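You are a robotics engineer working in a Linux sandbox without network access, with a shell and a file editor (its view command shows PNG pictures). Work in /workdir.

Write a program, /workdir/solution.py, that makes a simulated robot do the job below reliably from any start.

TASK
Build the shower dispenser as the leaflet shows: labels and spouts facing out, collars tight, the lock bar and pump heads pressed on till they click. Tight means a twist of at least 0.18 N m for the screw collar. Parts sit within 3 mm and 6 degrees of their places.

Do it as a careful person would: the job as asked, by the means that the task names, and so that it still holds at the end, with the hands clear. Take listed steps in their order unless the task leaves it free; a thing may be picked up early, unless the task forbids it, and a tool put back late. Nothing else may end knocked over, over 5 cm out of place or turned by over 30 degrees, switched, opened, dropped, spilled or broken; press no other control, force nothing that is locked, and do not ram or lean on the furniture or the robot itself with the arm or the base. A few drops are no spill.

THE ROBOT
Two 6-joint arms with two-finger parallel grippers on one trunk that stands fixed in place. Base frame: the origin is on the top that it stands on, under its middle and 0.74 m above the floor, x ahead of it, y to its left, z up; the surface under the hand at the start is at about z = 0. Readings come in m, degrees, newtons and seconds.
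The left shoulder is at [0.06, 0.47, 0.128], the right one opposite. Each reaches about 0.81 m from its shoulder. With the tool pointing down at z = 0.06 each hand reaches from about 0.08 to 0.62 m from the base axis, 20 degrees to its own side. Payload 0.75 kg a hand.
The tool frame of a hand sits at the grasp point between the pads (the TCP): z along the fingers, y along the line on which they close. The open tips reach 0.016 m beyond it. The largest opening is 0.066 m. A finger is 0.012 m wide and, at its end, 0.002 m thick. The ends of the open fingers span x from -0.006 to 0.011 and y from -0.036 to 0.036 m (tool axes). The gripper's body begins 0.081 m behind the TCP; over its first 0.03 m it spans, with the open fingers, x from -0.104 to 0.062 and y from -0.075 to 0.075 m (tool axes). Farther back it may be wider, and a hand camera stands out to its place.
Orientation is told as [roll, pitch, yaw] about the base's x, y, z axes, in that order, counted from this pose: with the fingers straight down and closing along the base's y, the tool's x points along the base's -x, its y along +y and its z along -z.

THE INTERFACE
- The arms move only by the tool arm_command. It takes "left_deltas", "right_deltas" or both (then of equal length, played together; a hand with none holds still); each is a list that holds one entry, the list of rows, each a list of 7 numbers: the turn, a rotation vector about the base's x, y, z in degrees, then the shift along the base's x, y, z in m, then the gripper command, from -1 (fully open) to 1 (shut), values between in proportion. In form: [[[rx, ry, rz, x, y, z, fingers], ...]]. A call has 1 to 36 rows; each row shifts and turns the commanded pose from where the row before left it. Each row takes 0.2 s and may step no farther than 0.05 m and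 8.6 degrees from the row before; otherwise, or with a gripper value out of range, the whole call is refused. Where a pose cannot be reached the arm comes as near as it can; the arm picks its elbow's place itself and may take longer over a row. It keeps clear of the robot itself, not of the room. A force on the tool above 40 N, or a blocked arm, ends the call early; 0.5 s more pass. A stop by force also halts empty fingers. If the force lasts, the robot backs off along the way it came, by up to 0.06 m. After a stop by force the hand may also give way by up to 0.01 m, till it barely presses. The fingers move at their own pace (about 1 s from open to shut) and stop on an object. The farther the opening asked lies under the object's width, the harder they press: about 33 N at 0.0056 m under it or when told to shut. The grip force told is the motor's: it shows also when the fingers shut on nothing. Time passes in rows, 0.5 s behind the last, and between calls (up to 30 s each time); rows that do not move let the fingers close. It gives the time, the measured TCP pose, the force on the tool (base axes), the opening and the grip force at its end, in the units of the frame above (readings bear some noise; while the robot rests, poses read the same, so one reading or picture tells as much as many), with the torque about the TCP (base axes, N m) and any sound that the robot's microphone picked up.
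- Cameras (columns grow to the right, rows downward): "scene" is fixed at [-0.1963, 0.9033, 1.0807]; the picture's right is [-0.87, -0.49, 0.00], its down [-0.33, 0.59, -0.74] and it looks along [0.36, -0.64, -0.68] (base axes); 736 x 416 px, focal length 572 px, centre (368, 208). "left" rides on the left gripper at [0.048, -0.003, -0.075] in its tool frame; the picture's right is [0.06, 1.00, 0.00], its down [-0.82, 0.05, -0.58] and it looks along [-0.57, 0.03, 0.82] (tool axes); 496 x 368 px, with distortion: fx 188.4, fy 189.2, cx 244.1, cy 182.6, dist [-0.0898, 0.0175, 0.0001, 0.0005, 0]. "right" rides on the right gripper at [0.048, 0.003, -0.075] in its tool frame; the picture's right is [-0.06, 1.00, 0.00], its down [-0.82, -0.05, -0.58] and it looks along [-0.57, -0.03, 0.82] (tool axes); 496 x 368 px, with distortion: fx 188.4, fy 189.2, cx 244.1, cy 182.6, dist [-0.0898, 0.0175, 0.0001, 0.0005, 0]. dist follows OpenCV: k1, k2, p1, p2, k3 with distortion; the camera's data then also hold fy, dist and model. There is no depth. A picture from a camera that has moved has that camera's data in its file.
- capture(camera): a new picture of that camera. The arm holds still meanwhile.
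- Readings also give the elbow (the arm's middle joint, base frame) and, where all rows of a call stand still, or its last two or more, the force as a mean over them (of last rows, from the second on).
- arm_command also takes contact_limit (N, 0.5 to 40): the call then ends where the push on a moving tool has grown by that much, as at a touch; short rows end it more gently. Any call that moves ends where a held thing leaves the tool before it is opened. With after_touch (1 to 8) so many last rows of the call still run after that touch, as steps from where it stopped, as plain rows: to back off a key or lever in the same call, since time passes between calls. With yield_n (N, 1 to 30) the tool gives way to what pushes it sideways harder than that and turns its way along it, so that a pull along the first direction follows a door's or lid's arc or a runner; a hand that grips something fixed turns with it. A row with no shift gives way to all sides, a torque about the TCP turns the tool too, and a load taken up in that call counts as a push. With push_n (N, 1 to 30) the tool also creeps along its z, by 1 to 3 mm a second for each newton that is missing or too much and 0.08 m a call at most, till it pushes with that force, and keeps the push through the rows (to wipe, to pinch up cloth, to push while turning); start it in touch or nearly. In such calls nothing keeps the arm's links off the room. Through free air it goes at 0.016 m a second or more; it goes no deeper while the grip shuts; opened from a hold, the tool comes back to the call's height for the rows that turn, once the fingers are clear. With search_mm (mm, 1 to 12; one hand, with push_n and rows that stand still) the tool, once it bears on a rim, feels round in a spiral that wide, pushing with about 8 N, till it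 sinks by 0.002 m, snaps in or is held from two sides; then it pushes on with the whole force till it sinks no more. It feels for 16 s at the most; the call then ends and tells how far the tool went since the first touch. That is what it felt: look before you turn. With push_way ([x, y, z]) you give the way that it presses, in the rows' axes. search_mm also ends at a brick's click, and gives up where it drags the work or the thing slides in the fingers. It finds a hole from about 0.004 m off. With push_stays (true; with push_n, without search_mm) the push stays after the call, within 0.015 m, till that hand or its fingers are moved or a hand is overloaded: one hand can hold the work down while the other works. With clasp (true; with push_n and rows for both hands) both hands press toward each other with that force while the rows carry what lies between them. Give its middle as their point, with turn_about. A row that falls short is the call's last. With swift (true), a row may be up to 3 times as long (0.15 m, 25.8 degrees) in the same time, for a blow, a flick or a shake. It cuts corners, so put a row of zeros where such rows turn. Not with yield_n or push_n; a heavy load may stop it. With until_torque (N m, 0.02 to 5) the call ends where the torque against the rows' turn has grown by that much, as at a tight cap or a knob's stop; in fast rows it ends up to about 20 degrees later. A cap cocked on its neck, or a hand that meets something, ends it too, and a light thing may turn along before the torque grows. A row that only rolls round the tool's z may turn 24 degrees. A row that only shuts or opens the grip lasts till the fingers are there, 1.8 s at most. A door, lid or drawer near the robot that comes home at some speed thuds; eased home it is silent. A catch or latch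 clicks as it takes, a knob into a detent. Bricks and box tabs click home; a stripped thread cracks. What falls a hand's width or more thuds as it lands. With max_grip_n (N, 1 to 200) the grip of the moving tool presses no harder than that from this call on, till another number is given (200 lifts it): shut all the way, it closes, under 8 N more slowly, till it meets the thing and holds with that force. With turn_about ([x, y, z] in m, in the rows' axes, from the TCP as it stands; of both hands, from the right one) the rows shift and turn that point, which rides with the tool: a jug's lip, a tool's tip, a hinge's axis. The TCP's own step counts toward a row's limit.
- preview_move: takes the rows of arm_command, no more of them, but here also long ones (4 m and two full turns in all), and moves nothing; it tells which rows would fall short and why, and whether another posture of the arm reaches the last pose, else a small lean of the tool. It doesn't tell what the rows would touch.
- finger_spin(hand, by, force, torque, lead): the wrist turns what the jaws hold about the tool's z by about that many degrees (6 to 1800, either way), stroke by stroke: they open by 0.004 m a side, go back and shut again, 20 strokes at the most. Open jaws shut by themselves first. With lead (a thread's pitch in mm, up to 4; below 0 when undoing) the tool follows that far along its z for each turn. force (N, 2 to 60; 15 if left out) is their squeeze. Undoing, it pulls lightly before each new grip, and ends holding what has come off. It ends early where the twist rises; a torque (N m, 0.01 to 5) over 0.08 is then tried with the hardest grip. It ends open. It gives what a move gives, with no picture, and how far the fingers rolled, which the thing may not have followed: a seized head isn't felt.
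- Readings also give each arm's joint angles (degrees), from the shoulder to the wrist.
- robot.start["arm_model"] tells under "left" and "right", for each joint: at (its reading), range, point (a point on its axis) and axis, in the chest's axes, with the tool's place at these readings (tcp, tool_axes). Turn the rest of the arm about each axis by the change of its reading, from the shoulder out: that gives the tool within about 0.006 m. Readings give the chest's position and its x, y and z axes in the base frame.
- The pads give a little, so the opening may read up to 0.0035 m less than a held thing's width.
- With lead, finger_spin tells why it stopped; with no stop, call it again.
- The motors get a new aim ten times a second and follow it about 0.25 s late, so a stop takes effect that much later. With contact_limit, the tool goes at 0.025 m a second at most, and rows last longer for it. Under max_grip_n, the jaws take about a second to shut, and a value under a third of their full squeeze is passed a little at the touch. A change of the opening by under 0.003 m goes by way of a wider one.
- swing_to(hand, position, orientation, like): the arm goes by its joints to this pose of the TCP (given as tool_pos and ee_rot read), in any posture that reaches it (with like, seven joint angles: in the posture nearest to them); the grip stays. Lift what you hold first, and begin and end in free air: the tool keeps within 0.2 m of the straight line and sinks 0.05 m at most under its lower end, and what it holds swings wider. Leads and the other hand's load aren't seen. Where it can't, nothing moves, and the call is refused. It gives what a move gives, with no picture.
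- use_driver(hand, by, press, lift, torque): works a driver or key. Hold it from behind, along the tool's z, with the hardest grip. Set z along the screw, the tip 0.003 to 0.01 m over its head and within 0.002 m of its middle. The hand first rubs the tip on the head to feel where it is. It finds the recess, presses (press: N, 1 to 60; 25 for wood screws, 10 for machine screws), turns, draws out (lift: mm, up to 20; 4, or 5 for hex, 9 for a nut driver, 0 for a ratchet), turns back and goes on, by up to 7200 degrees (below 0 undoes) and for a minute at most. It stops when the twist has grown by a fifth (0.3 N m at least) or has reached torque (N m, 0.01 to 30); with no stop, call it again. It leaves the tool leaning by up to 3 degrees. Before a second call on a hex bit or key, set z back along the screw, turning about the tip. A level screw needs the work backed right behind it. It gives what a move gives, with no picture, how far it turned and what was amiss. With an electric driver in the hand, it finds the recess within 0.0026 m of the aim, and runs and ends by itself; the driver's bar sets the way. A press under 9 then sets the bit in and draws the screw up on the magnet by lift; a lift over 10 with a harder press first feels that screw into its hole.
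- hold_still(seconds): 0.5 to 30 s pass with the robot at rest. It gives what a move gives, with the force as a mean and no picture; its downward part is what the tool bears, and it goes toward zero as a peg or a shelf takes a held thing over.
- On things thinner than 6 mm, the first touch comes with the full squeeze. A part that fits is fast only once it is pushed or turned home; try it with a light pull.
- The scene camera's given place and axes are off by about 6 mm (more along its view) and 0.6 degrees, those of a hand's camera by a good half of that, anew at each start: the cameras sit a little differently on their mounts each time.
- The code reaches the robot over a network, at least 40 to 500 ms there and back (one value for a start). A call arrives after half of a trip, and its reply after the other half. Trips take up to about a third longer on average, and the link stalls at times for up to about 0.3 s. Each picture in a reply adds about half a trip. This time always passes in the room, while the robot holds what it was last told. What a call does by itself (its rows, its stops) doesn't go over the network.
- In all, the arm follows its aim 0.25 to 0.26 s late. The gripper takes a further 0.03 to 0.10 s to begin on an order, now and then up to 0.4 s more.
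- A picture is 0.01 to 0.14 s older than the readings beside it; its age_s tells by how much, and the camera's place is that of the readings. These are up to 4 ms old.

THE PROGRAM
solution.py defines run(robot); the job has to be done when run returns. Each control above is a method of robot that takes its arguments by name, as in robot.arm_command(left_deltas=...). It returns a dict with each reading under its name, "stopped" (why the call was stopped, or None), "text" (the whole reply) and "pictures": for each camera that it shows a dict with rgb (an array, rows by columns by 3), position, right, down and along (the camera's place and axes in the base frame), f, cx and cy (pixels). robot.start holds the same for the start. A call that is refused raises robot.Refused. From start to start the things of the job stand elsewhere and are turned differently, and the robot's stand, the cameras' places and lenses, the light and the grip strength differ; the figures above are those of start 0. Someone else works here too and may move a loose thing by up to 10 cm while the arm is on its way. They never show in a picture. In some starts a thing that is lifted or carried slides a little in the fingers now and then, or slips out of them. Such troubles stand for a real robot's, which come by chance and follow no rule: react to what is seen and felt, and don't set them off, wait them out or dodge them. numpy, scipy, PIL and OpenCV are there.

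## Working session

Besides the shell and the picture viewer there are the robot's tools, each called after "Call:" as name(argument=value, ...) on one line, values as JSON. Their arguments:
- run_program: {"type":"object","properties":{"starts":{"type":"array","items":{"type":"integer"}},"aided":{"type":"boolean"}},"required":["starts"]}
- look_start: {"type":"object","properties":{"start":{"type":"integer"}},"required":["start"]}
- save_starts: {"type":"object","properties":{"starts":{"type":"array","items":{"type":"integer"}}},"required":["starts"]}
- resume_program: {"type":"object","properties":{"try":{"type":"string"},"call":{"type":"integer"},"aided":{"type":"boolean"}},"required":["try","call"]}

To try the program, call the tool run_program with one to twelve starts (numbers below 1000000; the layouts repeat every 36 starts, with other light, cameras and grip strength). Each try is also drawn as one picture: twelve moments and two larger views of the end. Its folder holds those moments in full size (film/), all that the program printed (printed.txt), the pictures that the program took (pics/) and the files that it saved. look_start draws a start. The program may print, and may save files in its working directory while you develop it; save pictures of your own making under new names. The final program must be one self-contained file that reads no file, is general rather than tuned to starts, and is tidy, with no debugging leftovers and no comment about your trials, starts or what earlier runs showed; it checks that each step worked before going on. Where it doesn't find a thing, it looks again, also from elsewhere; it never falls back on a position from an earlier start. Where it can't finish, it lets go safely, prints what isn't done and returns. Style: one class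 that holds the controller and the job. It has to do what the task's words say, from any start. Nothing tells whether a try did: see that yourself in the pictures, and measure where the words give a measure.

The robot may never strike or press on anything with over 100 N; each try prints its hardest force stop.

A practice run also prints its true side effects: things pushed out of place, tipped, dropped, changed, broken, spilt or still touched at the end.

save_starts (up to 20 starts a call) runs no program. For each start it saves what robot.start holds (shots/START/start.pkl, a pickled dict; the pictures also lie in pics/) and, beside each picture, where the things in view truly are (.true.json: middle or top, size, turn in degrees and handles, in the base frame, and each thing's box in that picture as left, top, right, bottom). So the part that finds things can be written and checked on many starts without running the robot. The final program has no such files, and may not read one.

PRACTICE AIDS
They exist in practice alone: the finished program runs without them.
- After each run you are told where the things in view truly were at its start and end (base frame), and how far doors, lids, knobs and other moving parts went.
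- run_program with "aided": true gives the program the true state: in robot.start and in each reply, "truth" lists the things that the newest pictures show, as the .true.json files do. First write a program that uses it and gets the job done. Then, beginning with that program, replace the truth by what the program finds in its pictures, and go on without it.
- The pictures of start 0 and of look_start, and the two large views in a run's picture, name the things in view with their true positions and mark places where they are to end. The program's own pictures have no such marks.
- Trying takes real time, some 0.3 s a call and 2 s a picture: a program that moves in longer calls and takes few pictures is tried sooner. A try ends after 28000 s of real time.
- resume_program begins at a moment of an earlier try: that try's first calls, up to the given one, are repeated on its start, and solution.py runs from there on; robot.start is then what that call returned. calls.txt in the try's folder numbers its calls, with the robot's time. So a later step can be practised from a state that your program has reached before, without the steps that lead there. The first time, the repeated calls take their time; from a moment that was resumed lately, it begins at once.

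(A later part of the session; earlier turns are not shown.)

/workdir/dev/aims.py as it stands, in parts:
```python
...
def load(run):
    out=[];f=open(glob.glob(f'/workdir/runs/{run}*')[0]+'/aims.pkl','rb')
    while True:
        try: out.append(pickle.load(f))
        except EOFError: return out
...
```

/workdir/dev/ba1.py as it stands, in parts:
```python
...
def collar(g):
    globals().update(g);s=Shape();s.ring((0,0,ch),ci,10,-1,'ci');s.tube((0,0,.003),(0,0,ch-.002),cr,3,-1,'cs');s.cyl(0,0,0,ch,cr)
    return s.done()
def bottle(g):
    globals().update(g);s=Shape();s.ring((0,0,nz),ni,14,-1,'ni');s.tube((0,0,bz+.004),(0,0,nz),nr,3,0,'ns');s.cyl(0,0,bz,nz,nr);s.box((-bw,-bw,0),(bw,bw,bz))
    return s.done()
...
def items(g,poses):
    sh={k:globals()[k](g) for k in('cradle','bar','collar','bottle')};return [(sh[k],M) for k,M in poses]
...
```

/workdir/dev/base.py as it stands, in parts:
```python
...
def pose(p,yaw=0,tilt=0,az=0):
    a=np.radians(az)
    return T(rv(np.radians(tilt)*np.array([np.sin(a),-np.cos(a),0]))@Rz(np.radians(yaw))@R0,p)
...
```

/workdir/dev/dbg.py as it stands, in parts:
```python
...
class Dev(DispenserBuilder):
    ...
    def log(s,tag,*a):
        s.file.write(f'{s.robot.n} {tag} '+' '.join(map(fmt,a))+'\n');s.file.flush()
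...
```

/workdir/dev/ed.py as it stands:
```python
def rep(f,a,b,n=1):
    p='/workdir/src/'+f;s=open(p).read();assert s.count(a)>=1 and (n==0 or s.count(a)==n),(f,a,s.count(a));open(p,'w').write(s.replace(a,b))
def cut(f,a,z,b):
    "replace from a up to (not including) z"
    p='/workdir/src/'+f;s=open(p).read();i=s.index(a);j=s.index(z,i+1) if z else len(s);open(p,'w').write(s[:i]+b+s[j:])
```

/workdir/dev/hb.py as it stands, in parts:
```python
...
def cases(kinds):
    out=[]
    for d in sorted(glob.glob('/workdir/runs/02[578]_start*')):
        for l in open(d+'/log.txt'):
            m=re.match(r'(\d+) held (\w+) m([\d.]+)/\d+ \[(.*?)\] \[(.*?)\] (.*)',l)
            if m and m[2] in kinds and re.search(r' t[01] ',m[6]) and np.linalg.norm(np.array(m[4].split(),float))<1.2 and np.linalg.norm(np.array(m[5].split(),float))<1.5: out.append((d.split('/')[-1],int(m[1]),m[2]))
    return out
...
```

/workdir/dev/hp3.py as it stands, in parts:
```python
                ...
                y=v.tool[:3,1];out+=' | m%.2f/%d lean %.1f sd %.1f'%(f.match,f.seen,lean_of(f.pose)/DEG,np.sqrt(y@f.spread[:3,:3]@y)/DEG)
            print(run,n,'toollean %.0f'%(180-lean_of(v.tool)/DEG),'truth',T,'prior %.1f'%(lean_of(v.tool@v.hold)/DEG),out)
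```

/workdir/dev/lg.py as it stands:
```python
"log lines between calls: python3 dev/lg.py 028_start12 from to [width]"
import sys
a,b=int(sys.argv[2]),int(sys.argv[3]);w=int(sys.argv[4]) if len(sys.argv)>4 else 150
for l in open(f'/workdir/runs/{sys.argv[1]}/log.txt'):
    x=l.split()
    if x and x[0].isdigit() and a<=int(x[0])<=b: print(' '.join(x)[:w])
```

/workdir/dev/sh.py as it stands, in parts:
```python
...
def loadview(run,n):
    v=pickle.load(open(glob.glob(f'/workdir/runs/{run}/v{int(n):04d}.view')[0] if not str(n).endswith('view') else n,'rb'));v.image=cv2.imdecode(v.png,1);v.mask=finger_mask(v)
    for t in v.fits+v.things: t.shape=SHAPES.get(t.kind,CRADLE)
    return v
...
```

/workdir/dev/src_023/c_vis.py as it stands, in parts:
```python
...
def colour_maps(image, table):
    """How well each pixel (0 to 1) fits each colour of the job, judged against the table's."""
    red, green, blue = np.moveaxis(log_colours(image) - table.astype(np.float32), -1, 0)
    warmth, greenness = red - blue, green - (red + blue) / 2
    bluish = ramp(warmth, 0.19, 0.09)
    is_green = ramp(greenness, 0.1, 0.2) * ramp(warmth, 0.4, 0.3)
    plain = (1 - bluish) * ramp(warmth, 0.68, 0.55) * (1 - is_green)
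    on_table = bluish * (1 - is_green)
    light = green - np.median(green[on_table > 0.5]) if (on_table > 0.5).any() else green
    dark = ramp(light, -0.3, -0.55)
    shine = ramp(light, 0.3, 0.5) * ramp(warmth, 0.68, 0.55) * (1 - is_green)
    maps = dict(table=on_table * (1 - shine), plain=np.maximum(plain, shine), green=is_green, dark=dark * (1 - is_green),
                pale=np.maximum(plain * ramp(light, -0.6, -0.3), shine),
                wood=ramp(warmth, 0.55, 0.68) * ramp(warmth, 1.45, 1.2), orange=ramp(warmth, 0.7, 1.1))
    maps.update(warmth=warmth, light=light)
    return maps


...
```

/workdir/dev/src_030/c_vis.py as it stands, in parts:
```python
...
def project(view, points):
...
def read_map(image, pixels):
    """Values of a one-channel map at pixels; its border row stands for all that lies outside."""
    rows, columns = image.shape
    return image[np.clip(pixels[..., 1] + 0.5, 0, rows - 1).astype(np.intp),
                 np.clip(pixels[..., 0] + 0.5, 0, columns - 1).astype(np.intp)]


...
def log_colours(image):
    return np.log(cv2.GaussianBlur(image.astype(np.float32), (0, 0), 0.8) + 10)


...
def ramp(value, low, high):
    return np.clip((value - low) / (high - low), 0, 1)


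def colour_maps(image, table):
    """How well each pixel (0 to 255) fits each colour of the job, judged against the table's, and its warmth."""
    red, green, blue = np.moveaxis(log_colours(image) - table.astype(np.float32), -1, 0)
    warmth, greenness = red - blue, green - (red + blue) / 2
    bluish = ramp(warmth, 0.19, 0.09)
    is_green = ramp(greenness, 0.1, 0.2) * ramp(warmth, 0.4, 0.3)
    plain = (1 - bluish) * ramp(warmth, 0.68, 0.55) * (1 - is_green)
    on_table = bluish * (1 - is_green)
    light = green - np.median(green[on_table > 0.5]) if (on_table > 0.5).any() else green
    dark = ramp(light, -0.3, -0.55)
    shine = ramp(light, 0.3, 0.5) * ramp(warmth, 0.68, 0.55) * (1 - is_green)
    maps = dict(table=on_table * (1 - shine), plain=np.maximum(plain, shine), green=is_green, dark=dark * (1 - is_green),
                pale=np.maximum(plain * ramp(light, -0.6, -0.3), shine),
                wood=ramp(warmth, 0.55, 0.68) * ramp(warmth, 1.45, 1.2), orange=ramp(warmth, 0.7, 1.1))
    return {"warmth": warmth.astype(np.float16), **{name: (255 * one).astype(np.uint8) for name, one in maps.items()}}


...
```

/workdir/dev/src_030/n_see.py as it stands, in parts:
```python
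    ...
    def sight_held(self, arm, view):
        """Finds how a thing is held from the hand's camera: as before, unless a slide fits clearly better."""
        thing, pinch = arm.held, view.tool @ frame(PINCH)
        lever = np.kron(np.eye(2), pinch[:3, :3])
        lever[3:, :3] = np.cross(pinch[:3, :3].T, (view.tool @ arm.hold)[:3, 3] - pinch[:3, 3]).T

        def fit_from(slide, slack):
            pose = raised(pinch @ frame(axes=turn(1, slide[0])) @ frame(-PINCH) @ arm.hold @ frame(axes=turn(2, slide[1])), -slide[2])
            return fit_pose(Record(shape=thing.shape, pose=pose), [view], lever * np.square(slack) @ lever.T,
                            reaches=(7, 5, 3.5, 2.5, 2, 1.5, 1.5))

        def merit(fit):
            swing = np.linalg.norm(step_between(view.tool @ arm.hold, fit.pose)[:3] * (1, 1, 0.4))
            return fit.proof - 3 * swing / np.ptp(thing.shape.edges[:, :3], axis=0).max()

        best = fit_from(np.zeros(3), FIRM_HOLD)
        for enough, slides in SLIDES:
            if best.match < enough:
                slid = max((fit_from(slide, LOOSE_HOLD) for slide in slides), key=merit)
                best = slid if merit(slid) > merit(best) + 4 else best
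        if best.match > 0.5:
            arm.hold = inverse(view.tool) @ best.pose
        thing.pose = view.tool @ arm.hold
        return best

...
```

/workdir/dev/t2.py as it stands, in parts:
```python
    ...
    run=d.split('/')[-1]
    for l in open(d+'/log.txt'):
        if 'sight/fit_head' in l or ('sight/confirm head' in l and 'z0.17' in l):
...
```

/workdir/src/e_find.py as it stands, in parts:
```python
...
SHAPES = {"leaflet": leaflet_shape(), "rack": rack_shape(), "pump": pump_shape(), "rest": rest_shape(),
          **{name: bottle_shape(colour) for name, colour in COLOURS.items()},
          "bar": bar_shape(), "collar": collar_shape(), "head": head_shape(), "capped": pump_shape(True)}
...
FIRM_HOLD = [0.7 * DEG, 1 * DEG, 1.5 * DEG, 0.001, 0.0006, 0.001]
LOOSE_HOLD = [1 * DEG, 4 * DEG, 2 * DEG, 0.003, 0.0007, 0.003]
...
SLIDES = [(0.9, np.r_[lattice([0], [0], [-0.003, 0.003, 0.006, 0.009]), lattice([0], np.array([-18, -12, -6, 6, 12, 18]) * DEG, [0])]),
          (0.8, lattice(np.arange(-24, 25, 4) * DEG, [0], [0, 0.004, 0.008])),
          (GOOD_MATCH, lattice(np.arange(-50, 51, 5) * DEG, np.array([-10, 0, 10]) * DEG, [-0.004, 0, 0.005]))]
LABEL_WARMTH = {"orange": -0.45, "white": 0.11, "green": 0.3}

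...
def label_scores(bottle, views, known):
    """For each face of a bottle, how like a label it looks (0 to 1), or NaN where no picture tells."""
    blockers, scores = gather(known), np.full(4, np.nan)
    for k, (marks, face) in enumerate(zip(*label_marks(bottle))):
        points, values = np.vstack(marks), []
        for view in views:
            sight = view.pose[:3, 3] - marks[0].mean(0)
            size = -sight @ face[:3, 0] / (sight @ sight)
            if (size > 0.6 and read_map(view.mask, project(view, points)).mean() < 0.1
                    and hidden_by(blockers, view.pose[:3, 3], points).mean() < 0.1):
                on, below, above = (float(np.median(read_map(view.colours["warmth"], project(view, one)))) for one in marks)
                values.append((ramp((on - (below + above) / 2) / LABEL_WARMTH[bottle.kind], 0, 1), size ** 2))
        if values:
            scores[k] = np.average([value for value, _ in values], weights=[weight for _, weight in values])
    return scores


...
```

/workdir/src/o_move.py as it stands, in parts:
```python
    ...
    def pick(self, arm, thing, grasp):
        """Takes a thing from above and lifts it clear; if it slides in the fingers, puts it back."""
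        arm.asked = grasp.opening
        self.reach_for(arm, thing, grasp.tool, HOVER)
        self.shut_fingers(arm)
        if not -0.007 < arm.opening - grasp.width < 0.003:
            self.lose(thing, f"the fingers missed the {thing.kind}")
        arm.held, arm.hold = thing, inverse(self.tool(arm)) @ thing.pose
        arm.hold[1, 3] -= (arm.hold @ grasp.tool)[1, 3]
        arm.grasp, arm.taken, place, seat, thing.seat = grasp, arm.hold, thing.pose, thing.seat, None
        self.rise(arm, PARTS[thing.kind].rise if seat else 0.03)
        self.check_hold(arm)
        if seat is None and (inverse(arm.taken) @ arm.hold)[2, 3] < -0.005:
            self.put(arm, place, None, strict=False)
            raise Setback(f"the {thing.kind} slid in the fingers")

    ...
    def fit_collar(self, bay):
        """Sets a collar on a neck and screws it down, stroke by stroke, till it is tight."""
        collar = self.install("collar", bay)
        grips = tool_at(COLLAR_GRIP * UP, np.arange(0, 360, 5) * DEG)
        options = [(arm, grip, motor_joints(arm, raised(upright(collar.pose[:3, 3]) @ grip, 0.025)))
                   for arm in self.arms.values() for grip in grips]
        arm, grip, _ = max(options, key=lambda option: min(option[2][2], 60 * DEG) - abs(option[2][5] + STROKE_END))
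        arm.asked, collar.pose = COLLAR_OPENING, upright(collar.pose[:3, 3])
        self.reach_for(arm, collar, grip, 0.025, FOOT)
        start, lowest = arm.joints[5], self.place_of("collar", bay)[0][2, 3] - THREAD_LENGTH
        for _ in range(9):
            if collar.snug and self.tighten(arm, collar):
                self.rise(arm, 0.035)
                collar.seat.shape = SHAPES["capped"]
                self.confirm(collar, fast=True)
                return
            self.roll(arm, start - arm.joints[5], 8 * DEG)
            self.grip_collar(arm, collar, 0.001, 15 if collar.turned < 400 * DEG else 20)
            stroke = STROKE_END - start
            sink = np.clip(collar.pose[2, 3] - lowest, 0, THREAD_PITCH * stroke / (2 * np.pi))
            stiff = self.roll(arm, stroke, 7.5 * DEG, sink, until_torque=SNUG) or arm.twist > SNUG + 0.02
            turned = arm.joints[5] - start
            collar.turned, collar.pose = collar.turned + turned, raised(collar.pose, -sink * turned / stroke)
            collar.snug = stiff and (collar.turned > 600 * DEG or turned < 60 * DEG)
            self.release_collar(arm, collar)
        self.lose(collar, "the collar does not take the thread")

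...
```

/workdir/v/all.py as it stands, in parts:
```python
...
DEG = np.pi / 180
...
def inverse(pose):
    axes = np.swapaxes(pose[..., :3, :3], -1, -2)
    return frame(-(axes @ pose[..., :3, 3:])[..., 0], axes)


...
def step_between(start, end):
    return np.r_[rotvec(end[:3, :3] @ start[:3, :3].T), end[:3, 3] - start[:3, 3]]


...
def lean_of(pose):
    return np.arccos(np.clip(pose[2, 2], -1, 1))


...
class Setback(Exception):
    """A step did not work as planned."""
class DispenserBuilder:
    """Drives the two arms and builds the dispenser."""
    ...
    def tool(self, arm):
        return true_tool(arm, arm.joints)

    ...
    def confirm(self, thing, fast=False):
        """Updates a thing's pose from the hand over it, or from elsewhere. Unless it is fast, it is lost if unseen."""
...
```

View /workdir/v/a.png

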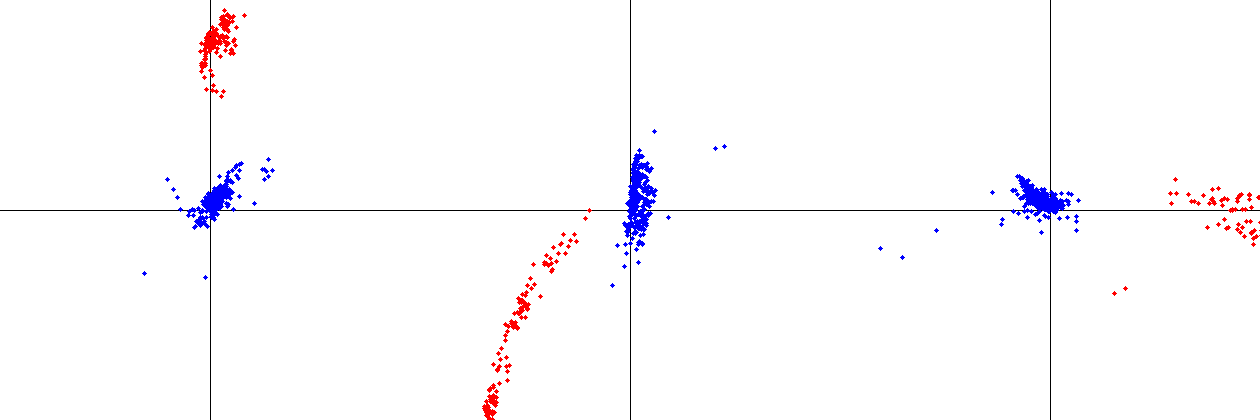

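```bash
cd /workdir/dev; grep -n '"warmth"\|LABEL_WARMTH' ../src/*.py *.py | cut -c1-120 | grep -v "^t[0-9]\|^e[0-9]"; cat > e1.py <<'E'
from ed import *
rep('e_find.py','''LABEL_WARMTH = {"orange": -0.45, "white": 0.11, "green": 0.3}''','''# Weights for the log colours that put a label about 1 above its bottle's bare side.
LABEL_TINT = {"orange": (-5, 5, 0), "white": (-6, 16, -10), "green": (4.5, -4.5, 0)}''')
rep('e_find.py','''                on, below, above = (float(np.median(read_map(view.colours["warmth"], project(view, one)))) for one in marks)
                values.append((ramp((on - (below + above) / 2) / LABEL_WARMTH[bottle.kind], 0, 1), size ** 2))
''','''                tint = log_colours(view.image) @ LABEL_TINT[bottle.kind]
                on, below, above = (np.median(read_map(tint, project(view, one))) for one in marks)
                values.append((ramp(on - (below + above) / 2, 0, 1), size ** 2))
''')
rep('c_vis.py','''    return {"warmth": warmth.astype(np.float16), **{name: (255 * one).astype(np.uint8) for name, one in maps.items()}}''','''    return {name: (255 * one).astype(np.uint8) for name, one in maps.items()}''')
rep('c_vis.py',"judged against the table's, and its warmth.","judged against the table's.")
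rep('n_see.py','''        def fit_from(slide, slack):
''','''        def fit_from(slide, slack, reaches=(7, 5, 3.5, 2.5, 2, 1.5, 1.5)):
''')
rep('n_see.py','''lever * np.square(slack) @ lever.T,
                            reaches=(7, 5, 3.5, 2.5, 2, 1.5, 1.5))''','''lever * np.square(slack) @ lever.T, reaches=reaches)''')
rep('n_see.py','''        best = fit_from(np.zeros(3), FIRM_HOLD)
        for enough, slides in SLIDES:
            if best.match < enough:
                slid = max((fit_from(slide, LOOSE_HOLD) for slide in slides), key=merit)
                best = slid if merit(slid) > merit(best) + 4 else best
        if best.match > 0.5:
            arm.hold = inverse(view.tool) @ best.pose
''','''        best = fit_from(np.zeros(3), FIRM_HOLD, (2, 1.5, 1.5))
        if best.match < max(arm.hold_match - 0.07, 0.62):
            best = max(best, fit_from(np.zeros(3), FIRM_HOLD), key=merit)
            for enough, slides in SLIDES:
                if best.match < enough:
                    slid = max((fit_from(slide, LOOSE_HOLD) for slide in slides), key=merit)
                    best = slid if merit(slid) > merit(best) + 4 else best
        if best.match > 0.5:
            arm.hold, arm.hold_match = inverse(view.tool) @ best.pose, best.match
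''')
rep('o_move.py','''        arm.held, arm.hold = thing, inverse(self.tool(arm)) @ thing.pose
''','''        arm.held, arm.hold, arm.hold_match = thing, inverse(self.tool(arm)) @ thing.pose, 1
''')
E
python3 e1.py; python3 - <<'E'
import pickle,numpy as np
R=pickle.load(open('/tmp/lab.pkl','rb'))
W={'orange':(-5,0),'white':(-6,10),'green':(4.5,0)}
for k,w in W.items():
    for lab in (True,False):
        s=np.array([w[0]*(r[3]+r[4])/2+w[1]*(r[5]+r[6])/2 for r in R if r[0]==k and r[1]==lab]);print(k,lab,len(s),np.round(np.quantile(s,[0,.02,.1,.5,.9,.98,1]),2))
E
cat > t1.py <<'E'
"replay the held fits of each carry in order"
from u import *
import glob,re
B=DispenserBuilder.__new__(DispenserBuilder);np.set_printoptions(precision=1);tot=0
for d in sorted(glob.glob('/workdir/runs/03[01]_start*')):
    run=d.split('/')[-1];arm=None
    for l in open(d+'/log.txt'):
        if ' shut ' in l: arm=None
        m=re.match(r'(\d+) held (\w+) ',l)
        if not m: continue
        v=loadview(run,m[1]);old=[f for f in v.fits if f.kind==m[2]][0].pose
        if arm is None: arm=Record(held=Record(kind=m[2],shape=SHAPES[m[2]]),hold=v.hold,hold_match=1)
        f=B.sight_held(arm,v);e=step_between(old,arm.held.pose);tot+=1
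        if np.linalg.norm(e[3:])>.0015 or np.linalg.norm(e[:2])>2*DEG:
            print(run,m[1],m[2],'m%.2f'%f.match,e[:3]/DEG,e[3:]*1e3,'new',arm.held.pose[:3,3]*1e3,'lean %.0f'%(lean_of(arm.held.pose)/DEG),l[l.index('T ['):].strip()[:45] if 'T [' in l else '',flush=True)
print(tot)
E
timeout 550 python3 t1.py > /tmp/o.txt; wc -l /tmp/o.txt; head -50 /tmp/o.txt | cut -c1-170
```

```text
../src/c_vis.py:88:    return {"warmth": warmth.astype(np.float16), **{name: (255 * one).astype(np.uint8) for name, one 
../src/e_find.py:18:LABEL_WARMTH = {"orange": -0.45, "white": 0.11, "green": 0.3}
../src/e_find.py:111:                on, below, above = (float(np.median(read_map(view.colours["warmth"], project(view, 
../src/e_find.py:112:                values.append((ramp((on - (below + above) / 2) / LABEL_WARMTH[bottle.kind], 0, 1), 
solution_028.py:522:    return {"warmth": warmth.astype(np.float16), **{name: (255 * one).astype(np.uint8) for name, one
solution_028.py:779:LABEL_WARMTH = {"orange": -0.45, "white": 0.11, "green": 0.3}
solution_028.py:861:                on, below, above = (float(np.median(read_map(view.colours["warmth"], project(view, o
solution_028.py:862:                values.append((ramp((on - (below + above) / 2) / LABEL_WARMTH[bottle.kind], 0, 1), s
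orange True 162 [0.57 0.81 1.14 1.9  2.09 2.15 2.18]
orange False 360 [-1.35 -0.32 -0.23 -0.08 -0.02  0.05  0.25]
white True 143 [0.71 0.78 0.98 1.11 1.19 1.23 1.27]
white False 378 [-0.43 -0.07 -0.02  0.04  0.1   0.18  0.37]
green True 187 [0.58 1.12 1.52 2.08 2.27 2.32 2.38]
green False 506 [-1.52 -0.29 -0.2  -0.08  0.04  0.12  0.25]
34 /tmp/o.txt
030_start20 754 head m0.83 [ 0.  -0.7 -0.1] [-0.4  0.1 -2. ] new [262.7  11.3 219.4] lean 1 T [0.25, 0.01, 0.229] y-91 t0 z0.219
030_start20 756 head m0.88 [ 0.  -0.5 -0.4] [-0.3 -0.1 -2.1] new [300.2   2.5 211.9] lean 0 T [0.287, 0.001, 0.222] y-92 t1 z0.211
030_start21 794 bar m0.65 [-2.2  0.2 -0.1] [ 0.  -0.1 -2. ] new [250.5  86.9 205.7] lean 1 T [0.251, 0.088, 0.211] y-90 t2 z0.202
030_start21 796 bar m0.71 [-2.4  0.2 -0.1] [-0.1 -0.1 -2. ] new [250.   46.3 198.9] lean 2 T [0.251, 0.048, 0.204] y-90 t0 z0.201
030_start21 922 bar m0.65 [-2.3  0.1 -0.2] [ 0. -0. -2.] new [249.7  88.1 201.8] lean 2 T [0.25, 0.089, 0.207] y-90 t0 z0.203
030_start21 924 bar m0.64 [-1.8  0.6 -0.1] [-0.1 -0.1 -1.6] new [250.2  47.2 198.2] lean 2 T [0.25, 0.049, 0.203] y-90 t1 z0.199 199.8
030_start21 1049 bar m0.71 [-1.6  0.7 -0.1] [-0.1 -0.2 -1.6] new [249.5  88.2 201. ] lean 1 T [0.25, 0.09, 0.206] y-90 t1 z0.202
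030_start21 1051 bar m0.67 [-2.3  0.6 -0.2] [-0.  -0.1 -2. ] new [249.9  46.1 199.7] lean 2 T [0.25, 0.048, 0.204] y-90 t0 z0.201
030_start23 183 green m0.73 [ 0.6 -2.  -1.6] [ 5.7  1.9 -1.4] new [ 247.6 -216.6   32.3] lean 1 T [0.251, -0.217, 0.102] y-90 t1 z0.031 33.6
030_start23 693 head m0.74 [-0.3 -4.   0.1] [ 1.1 -0.2 -0.4] new [ 246.7 -148.7  220.3] lean 1 T [0.236, -0.152, 0.232] y-87 t3 z0.22
030_start25 779 head m0.83 [-0.3 -2.2  3.5] [ 0.  -0.1  0.5] new [253.7 117.4 215.6] lean 0 T [0.237, 0.119, 0.226] y-92 t0 z0.215
030_start26 667 collar m0.82 [ 1.9 -0.8  6.2] [ 0.3  0.7 -0.6] new [295.8  35.9 198.6] lean 1 T [0.303, 0.034, 0.208] y109 t0 z0.198 199.2
030_start27 578 bar m0.29 [-0.5 -0.9 -1.2] [ 0.6 -0.  -1.6] new [181.7 183.1  42.3] lean 6 T [0.179, 0.184, 0.011] y-28 t5 z0.0 43.8
030_start28 146 green m0.80 [0.6 0.8 1.9] [-2.5  1.8 -0.4] new [296.6 -66.7  30.7] lean 1 T [0.299, -0.067, 0.1] y-89 t1 z0.029 31.1
030_start28 261 pump m0.82 [-0.1  0.1  0. ] [ 0.6  0.6 -2.1] new [303.2 -57.9 287.6] lean 0 T [0.305, -0.06, 0.245] y-72 t0 z0.162
030_start28 263 pump m0.83 [-0.1  0.1 -0. ] [ 0.6  0.6 -1.7] new [301.4 -63.7 282.9] lean 0 T [0.303, -0.066, 0.24] y-72 t0 z0.158
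031_start21 120 white m0.77 [-0.1 -0.5 -2.1] [ 1.4 -0.5 -0.3] new [250.2  50.1  31.2] lean 1 T [0.251, 0.05, 0.101] y-90 t1 z0.03 31.6
031_start23 161 green m0.73 [ 0.1 -2.3 -1.4] [ 6.9  0.8 -1.7] new [ 249.3 -218.1   61.2] lean 0 T [0.252, -0.219, 0.131] y-91 t0 z0.06 62.9
031_start23 163 green m0.73 [-0.1 -2.5 -1.7] [ 7.7  0.4 -1.6] new [ 257.4 -215.4   56.2] lean 2 T [0.257, -0.216, 0.126] y-92 t2 z0.054 57.8
031_start23 174 green m0.72 [-0.4 -2.  -1. ] [ 7.6 -0.2  0.2] new [ 246.5 -220.2   60.1] lean 2 T [0.246, -0.221, 0.13] y-92 t2 z0.058 59.9
031_start23 176 green m0.73 [-0.4 -2.6  0.2] [ 8.3 -0.2 -2.3] new [ 254.7 -215.4   58.3] lean 2 T [0.256, -0.216, 0.128] y-92 t2 z0.057 60.6
031_start23 183 green m0.67 [ 0.2 -4.2 -2. ] [12.2  1.4 -2.4] new [ 247.9 -223.    60.1] lean 2 T [0.248, -0.224, 0.13] y-90 t2 z0.058 62.4
031_start23 185 green m0.70 [-0.3 -3.9 -1.9] [11.7  0.2 -1.9] new [ 259.9 -213.6   57.6] lean 4 T [0.258, -0.215, 0.127] y-92 t4 z0.055 59.6
031_start23 198 green m0.80 [ 1.6 -0.4  9.5] [-0.7  3.2 -0.9] new [ 156.8 -218.5   41.5] lean 3 T [0.162, -0.223, 0.111] y56 t3 z0.039 42.4
031_start30 76 orange m0.79 [-0.  -0.7 -0.6] [ 1.5 -0.2 -0. ] new [295.1 168.7  58.1] lean 0 T [0.299, 0.168, 0.128] y-90 t0 z0.057 58.1
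031_start30 82 orange m0.80 [-0.3 -1.   2.5] [ 2.7 -1.4 -0.9] new [297.3 168.2  33. ] lean 0 T [0.3, 0.167, 0.103] y-91 t0 z0.032 33.9
031_start30 238 pump m0.79 [ -1.2  -0.6 -12.1] [-2.   2.9  1.9] new [290.7 183.4 289.8] lean 0 T [0.294, 0.183, 0.248] y-75 t1 z0.165
031_start30 240 pump m0.78 [-0.8 -0.4 -0.1] [-0.7  1.4 -0.9] new [298.8 171.6 288.9] lean 1 T [0.303, 0.17, 0.247] y-86 t0 z0.165
031_start30 250 pump m0.76 [-0.6 -0.5 -0.1] [-0.8  1.  -1.3] new [297.4 169.3 243.7] lean 1 T [0.301, 0.168, 0.203] y-74 t1 z0.12
031_start33 85 orange m0.83 [ 0.6 -0.6 -0. ] [1.3 1.2 0.1] new [300.2  68.8  26.2] lean 1 T [0.301, 0.07, 0.097] y-90 t1 z0.025 26.2
031_start33 162 green m0.70 [-1.2 -0.   0.2] [ 0.1 -2.7 -0. ] new [300.8 -66.3  33.2] lean 0 T [0.301, -0.066, 0.104] y-90 t0 z0.033 33.2
031_start34 158 green m0.77 [1.6 1.2 0.9] [-2.7  3.5 -0.2] new [293.8 -65.1  27.8] lean 2 T [0.3, -0.069, 0.097] y-89 t1 z0.026 28.0
031_start35 110 white m0.34 [-0.2 -1.1 -0.2] [ 3.1 -0.5  0.4] new [147.4 160.3  32.5] lean 0 T [0.138, 0.159, 0.072] y-31 t4 z0.0 32.1
706
```

```bash
cd /workdir/dev; cat > e1.py <<'E'
from ed import *
cut('n_see.py','''        best = fit_from(np.zeros(3), FIRM_HOLD, (2, 1.5, 1.5))''','''        if best.match > 0.5:
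            arm.hold, arm.hold_match''','''        best = max(fit_from(np.zeros(3), FIRM_HOLD, (2.5, 2, 1.5, 1.5)), fit_from(np.zeros(3), FIRM_HOLD), key=merit)
        for enough, slides in SLIDES if best.match < max(arm.hold_match - 0.06, 0.68) else ():
            if best.match < enough:
                slid = max((fit_from(slide, LOOSE_HOLD) for slide in slides), key=merit)
                best = slid if merit(slid) > merit(best) + 4 else best
''')
E
python3 e1.py; timeout 550 python3 t1.py > /tmp/o.txt; cut -c1-160 /tmp/o.txt | grep -v "031_start23"; python3 lg.py 031_start30 655 700 130 | grep -v sight;  python3 lg.py 031_start35 100 135 150
```

```text
030_start20 863 head m0.73 [-1.7 -2.5  6.2] [ 0.8 -0.3 -0.5] new [303.6 -65.9 212.4] lean 0 T [0.289, -0.068, 0.223] y-91 t3 z0.211
030_start23 183 green m0.72 [ 0.6 -2.  -1.6] [ 5.7  1.9 -1.4] new [ 247.6 -216.6   32.3] lean 1 T [0.251, -0.217, 0.102] y-90 t1 z0.031 33.6
030_start23 693 head m0.77 [-0.4 -4.   0.2] [ 1.  -0.3 -0.3] new [ 246.7 -148.8  220.3] lean 1 T [0.236, -0.152, 0.232] y-87 t3 z0.22
030_start26 667 collar m0.85 [ 1.9 -0.8  6.2] [ 0.3  0.7 -0.6] new [295.8  35.9 198.6] lean 0 T [0.303, 0.034, 0.208] y109 t0 z0.198 199.2
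030_start27 578 bar m0.29 [-0.5 -0.9 -1.2] [ 0.6 -0.  -1.6] new [181.7 183.1  42.3] lean 6 T [0.179, 0.184, 0.011] y-28 t5 z0.0 43.8
030_start28 146 green m0.84 [0.8 0.9 1. ] [-2.2  1.7  0. ] new [296.9 -66.8  31.1] lean 1 T [0.299, -0.067, 0.1] y-89 t1 z0.029 31.1
031_start21 120 white m0.81 [-0.2 -0.5 -1.6] [ 1.5 -0.6 -0.2] new [250.3  50.   31.3] lean 1 T [0.251, 0.05, 0.101] y-90 t1 z0.03 31.6
031_start30 76 orange m0.81 [-0.  -0.7 -0.6] [ 1.5 -0.2 -0. ] new [295.1 168.7  58.1] lean 0 T [0.299, 0.168, 0.128] y-90 t0 z0.057 58.1
031_start30 82 orange m0.80 [-0.3 -1.   2.6] [ 2.7 -1.4 -0.9] new [297.3 168.2  33. ] lean 0 T [0.3, 0.167, 0.103] y-91 t0 z0.032 33.9
031_start30 238 pump m0.79 [ -1.2  -0.6 -12.1] [-2.   2.9  2. ] new [290.7 183.4 289.8] lean 0 T [0.294, 0.183, 0.248] y-75 t1 z0.165
031_start30 240 pump m0.78 [-0.8 -0.4 -0.1] [-0.7  1.4 -0.9] new [298.8 171.6 288.9] lean 1 T [0.303, 0.17, 0.247] y-86 t0 z0.165
031_start32 317 collar m0.87 [ 1.4 -1.5 -0.2] [0.5 0.5 0.9] new [227.   73.5  31.2] lean 0 T [0.226, 0.076, 0.04] y128 t0 z0.031 30.2
031_start32 321 collar m0.86 [-1.   2.5 -0.8] [-0.7 -0.3  0.3] new [341.1  79.9 202.9] lean 3 T [0.341, 0.084, 0.212] y-75 t2 z0.203
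031_start32 323 collar m0.82 [-1.   2.3 -0.8] [-0.7 -0.3  0.3] new [301.5  65.  198.9] lean 2 T [0.302, 0.069, 0.209] y-75 t2 z0.199 198.6
031_start32 331 collar m0.94 [-1.1  2.3 -1. ] [-0.6 -0.3  0.3] new [298.8  65.  166.4] lean 3 T [0.299, 0.069, 0.176] y-75 t2 z0.166 166.1
031_start33 85 orange m0.83 [ 0.6 -0.6 -0. ] [1.3 1.2 0.1] new [300.2  68.8  26.2] lean 1 T [0.301, 0.07, 0.097] y-90 t1 z0.025 26.2
031_start33 162 green m0.72 [-1.2 -0.   0.1] [ 0.  -2.9  0. ] new [300.7 -66.4  33.3] lean 0 T [0.301, -0.066, 0.104] y-90 t0 z0.033 33.2
031_start35 110 white m0.34 [-0.2 -1.1 -0.2] [ 3.1 -0.5  0.4] new [147.4 160.3  32.5] lean 0 T [0.138, 0.159, 0.072] y-31 t4 z0.0 32.1
706
656 roll -249 -249 [ 1. -1.4 1.3] [-1.2 0.7 0. ] tq 0.02 lead -0.1
663 shut 32.2 17.6
664 # arm_command {'stopped': 'stopped in row 35 (left hand): the torque grew by the amount asked'}
664 roll 249 232 [-1.1 0.2 0.1] [-1.7 3.9 -0.3] tq -0.02 lead 0.0
667 roll -28 -28 [-0.1 0.3 0.1] [-2. 4.9 -2.3] tq -0.02 lead -0.3
672 shut 31.8 30.0
674 roll 42 40 [ 0.6 0.7 -0.5] [-0.5 1.3 2.9] tq 0.25 lead 1.7
677 roll -246 -245 [-0.5 0.3 0.9] [ 0.2 -0.1 1.3] tq 0.00 lead -0.4
681 shut 32.5 17.1
682 # arm_command {'stopped': 'stopped in row 30 (left hand): the held thing left the tool'}
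682 roll 249 197 [13.1 6.6 4. ] [ 1.1 -0.9 -0.4] tq 0.03 lead 0.0
684 SETBACK the fingers came off the collar 1131.1
696 lower (1.2 10.6) (0.2 0.6) [-0.3 -0.2 2.1]
697 roll -10 -10 [ 0. 0.1 -0.3] [-0.6 1.9 1.1] tq -0.01 lead -0.5
102 sight/reach_for white m0.88/65 [ 0. -0.1 -0.5] [ 0.3 -0. 0.4] T [0.14, 0.16, 0.071] y-31 t0 z0.0 0.4
104 sight/reach_for white m0.88/63 [-0. 0. 0.] [0.1 0.1 0.3] T [0.14, 0.16, 0.071] y-31 t0 z0.0 0.7
107 lower (1.2 11.1) (0.5 -1.4) [-1.3 1.7 0.4]
108 shut 25.0 32.8
110 held white m0.34/38 [0.2 1.1 0.2] [-3.1 0.5 -0.4] T [0.138, 0.159, 0.072] y-31 t4 z0.0 32.1
111 # arm_command {'stopped': 'stopped in row 1 (left hand): the held thing left the tool'}
112 SETBACK the white slipped out of the fingers 224.7
115 look_at seek
117 add white [146.4 164.6 0.1] -30 0 m0.91/65 T [0.14, 0.163, 0.071] y-31 t0 z0.0
117 MOVE white left 0.4 l10 y270 z134.5 l10 y270 z134.5 t 233
119 sight/reach_for white m0.89/65 [-0. 0. -0.9] [ 0.7 -0.6 0.3] T [0.14, 0.163, 0.071] y-31 t0 z0.0 0.4
121 sight/reach_for white m0.86/63 [ 0. -0. -0.1] [-0.2 -0.3 0.4] T [0.14, 0.163, 0.071] y-31 t0 z0.0 0.8
124 lower (1.1 11.4) (0.6 0.5) [-0.2 0.2 2.7]
125 shut 25.9 32.9
127 held white m0.85/51 [-0. -0. 0.1] [-0.3 0.3 -0.3] T [0.14, 0.162, 0.103] y-31 t0 z0.032 32.8
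131 held white m0.85/50 [ 0.1 -0. 5.6] [ 0.2 0.4 -0.4] T [0.3, 0.0, 0.131] y-85 t0 z0.061 61.9
131 sight/approach cradle m0.88/51 [ 0. -0. 0.] [-0.2 0.1 0.2] 0.2
133 held white m0.89/51 [ 0. -0. 0.] [ 0.1 0. -0. ] T [0.298, 0.003, 0.123] y-90 t1 z0.052 53.8
```

```bash
cd /workdir/runs; for d in 030_start* 031_start*; do awk -v d=$d '/ shut /{g=$4} /torque grew/{s="S"} /left the tool/{s="OFF"} / roll /{ if($3==42||$3==24){for(i=1;i<=NF;i++)if($i=="tq")t=$(i+1); o=o" "$3":"$4 s "("t")"; G=g} else if (s=="OFF") o=o" OFF"; s=""} /sight.confirm collar.*z0.13[67]/{o=o" |"} END{print d,G,o}' $d/log.txt; done
```

```text
030_start20 32.6  42:16S(0.03) 24:1S(0.00) | 42:6S(-0.01) 24:5S(-0.04) | 42:6S(0.00) 24:12S(-0.01) |
030_start21 27.5  42:11S(-0.02) 24:3S(0.04) | 42:41(0.07) 42:6S(0.03) 24:5S(-0.02) | 42:4S(0.06) 24:0S(0.00) |
030_start23 33.0  42:12S(-0.01) 24:6S(0.04) | 42:6S(0.00) 24:15S(-0.03) | 42:5S(-0.01) 24:15S(0.04) |
030_start24 32.9  42:9S(-0.05) 24:4S(0.01) | 42:42(0.04) 42:7S(0.02) 24:21(0.45) | 42:18S(0.05) 24:5S(-0.01) |
030_start25 32.8  42:42(0.09) 42:42(0.03) OFF 42:10S(0.10) 24:0S(0.09) | 42:13S(0.00) 24:1S(0.03) | 42:6S(0.01) 24:0S(0.02) |
030_start26 33.2  42:7S(0.02) 24:4S(-0.01) | 42:7S(0.05) 24:1S(-0.01) | 42:41(0.00) 42:10S(0.03) 24:3S(0.06) |
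030_start27 32.7  42:3S(-0.04) 24:2S(0.03) | 42:6S(-0.02) 24:18S(0.03) | 42:9S(-0.04) 24:1S(0.08) |
030_start28 32.3  42:4S(-0.01) 24:4S(-0.01) | 42:39(0.50) | 42:9S(0.03) 24:3S(0.04) |
031_start21 26.7  42:11S(0.01) 24:4S(-0.01) | 42:6S(0.04) 24:6S(0.01) | 42:10S(-0.01) 24:0S(0.02) |
031_start23  
031_start30 30.0  42:7S(0.04) 24:8S(0.03) | 42:38(0.60) | 42:40(0.25) OFF 42:4S(-0.01) 24:13S(-0.02) |
031_start31  
031_start32 32.8  42:6S(-0.01) 24:24(0.10) 42:40(0.41) | 42:7S(0.02) 24:6S(0.04) | 42:11S(-0.03) 24:3S(-0.03) |
031_start33 33.4  42:6S(0.00) 24:1S(0.02) | 42:7S(0.01) 24:1S(0.02) | 42:1S(0.04) 24:0S(0.07) |
031_start34 32.2  42:38(0.58) | 42:6S(0.04) 24:6S(-0.02) | 42:38(0.71) |
031_start35 32.8  OFF 42:11S(0.03) 24:2S(0.02) | 42:39(0.49) | 42:6S(-0.01) 24:7S(0.02) |
```

```bash
cd /workdir/dev; cat > e1.py <<'E'
from ed import *
rep('o_move.py','''                self.confirm(collar, fast=True)
                return
''','''                self.confirm(collar, fast=True)
                if collar.pose[2, 3] > lowest + 0.004:
                    raise Setback("the collar is tight but not down")
                return
''')
E
python3 e1.py; cd ..; python3 dev/mk.py dev/dbg.py; cat runs/03[01]_start*/log.txt | grep "sight/confirm collar.*z0.13[67]" | awk '{print $NF}' | sort -n | awk '{a[NR]=$1} END{print NR,a[1],a[int(NR/2)],a[NR-1],a[NR]}'; cat runs/03[01]_start*/log.txt | grep "sight/confirm pump" | awk '{print $NF}' | sort -n | awk '{a[NR]=$1} END{print NR,a[1],a[2],a[int(NR/2)],a[NR]}'
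```

```text
1962 lines
42 135.5 136.8 137.2 137.5
45 148.2 148.2 148.9 149.9
```

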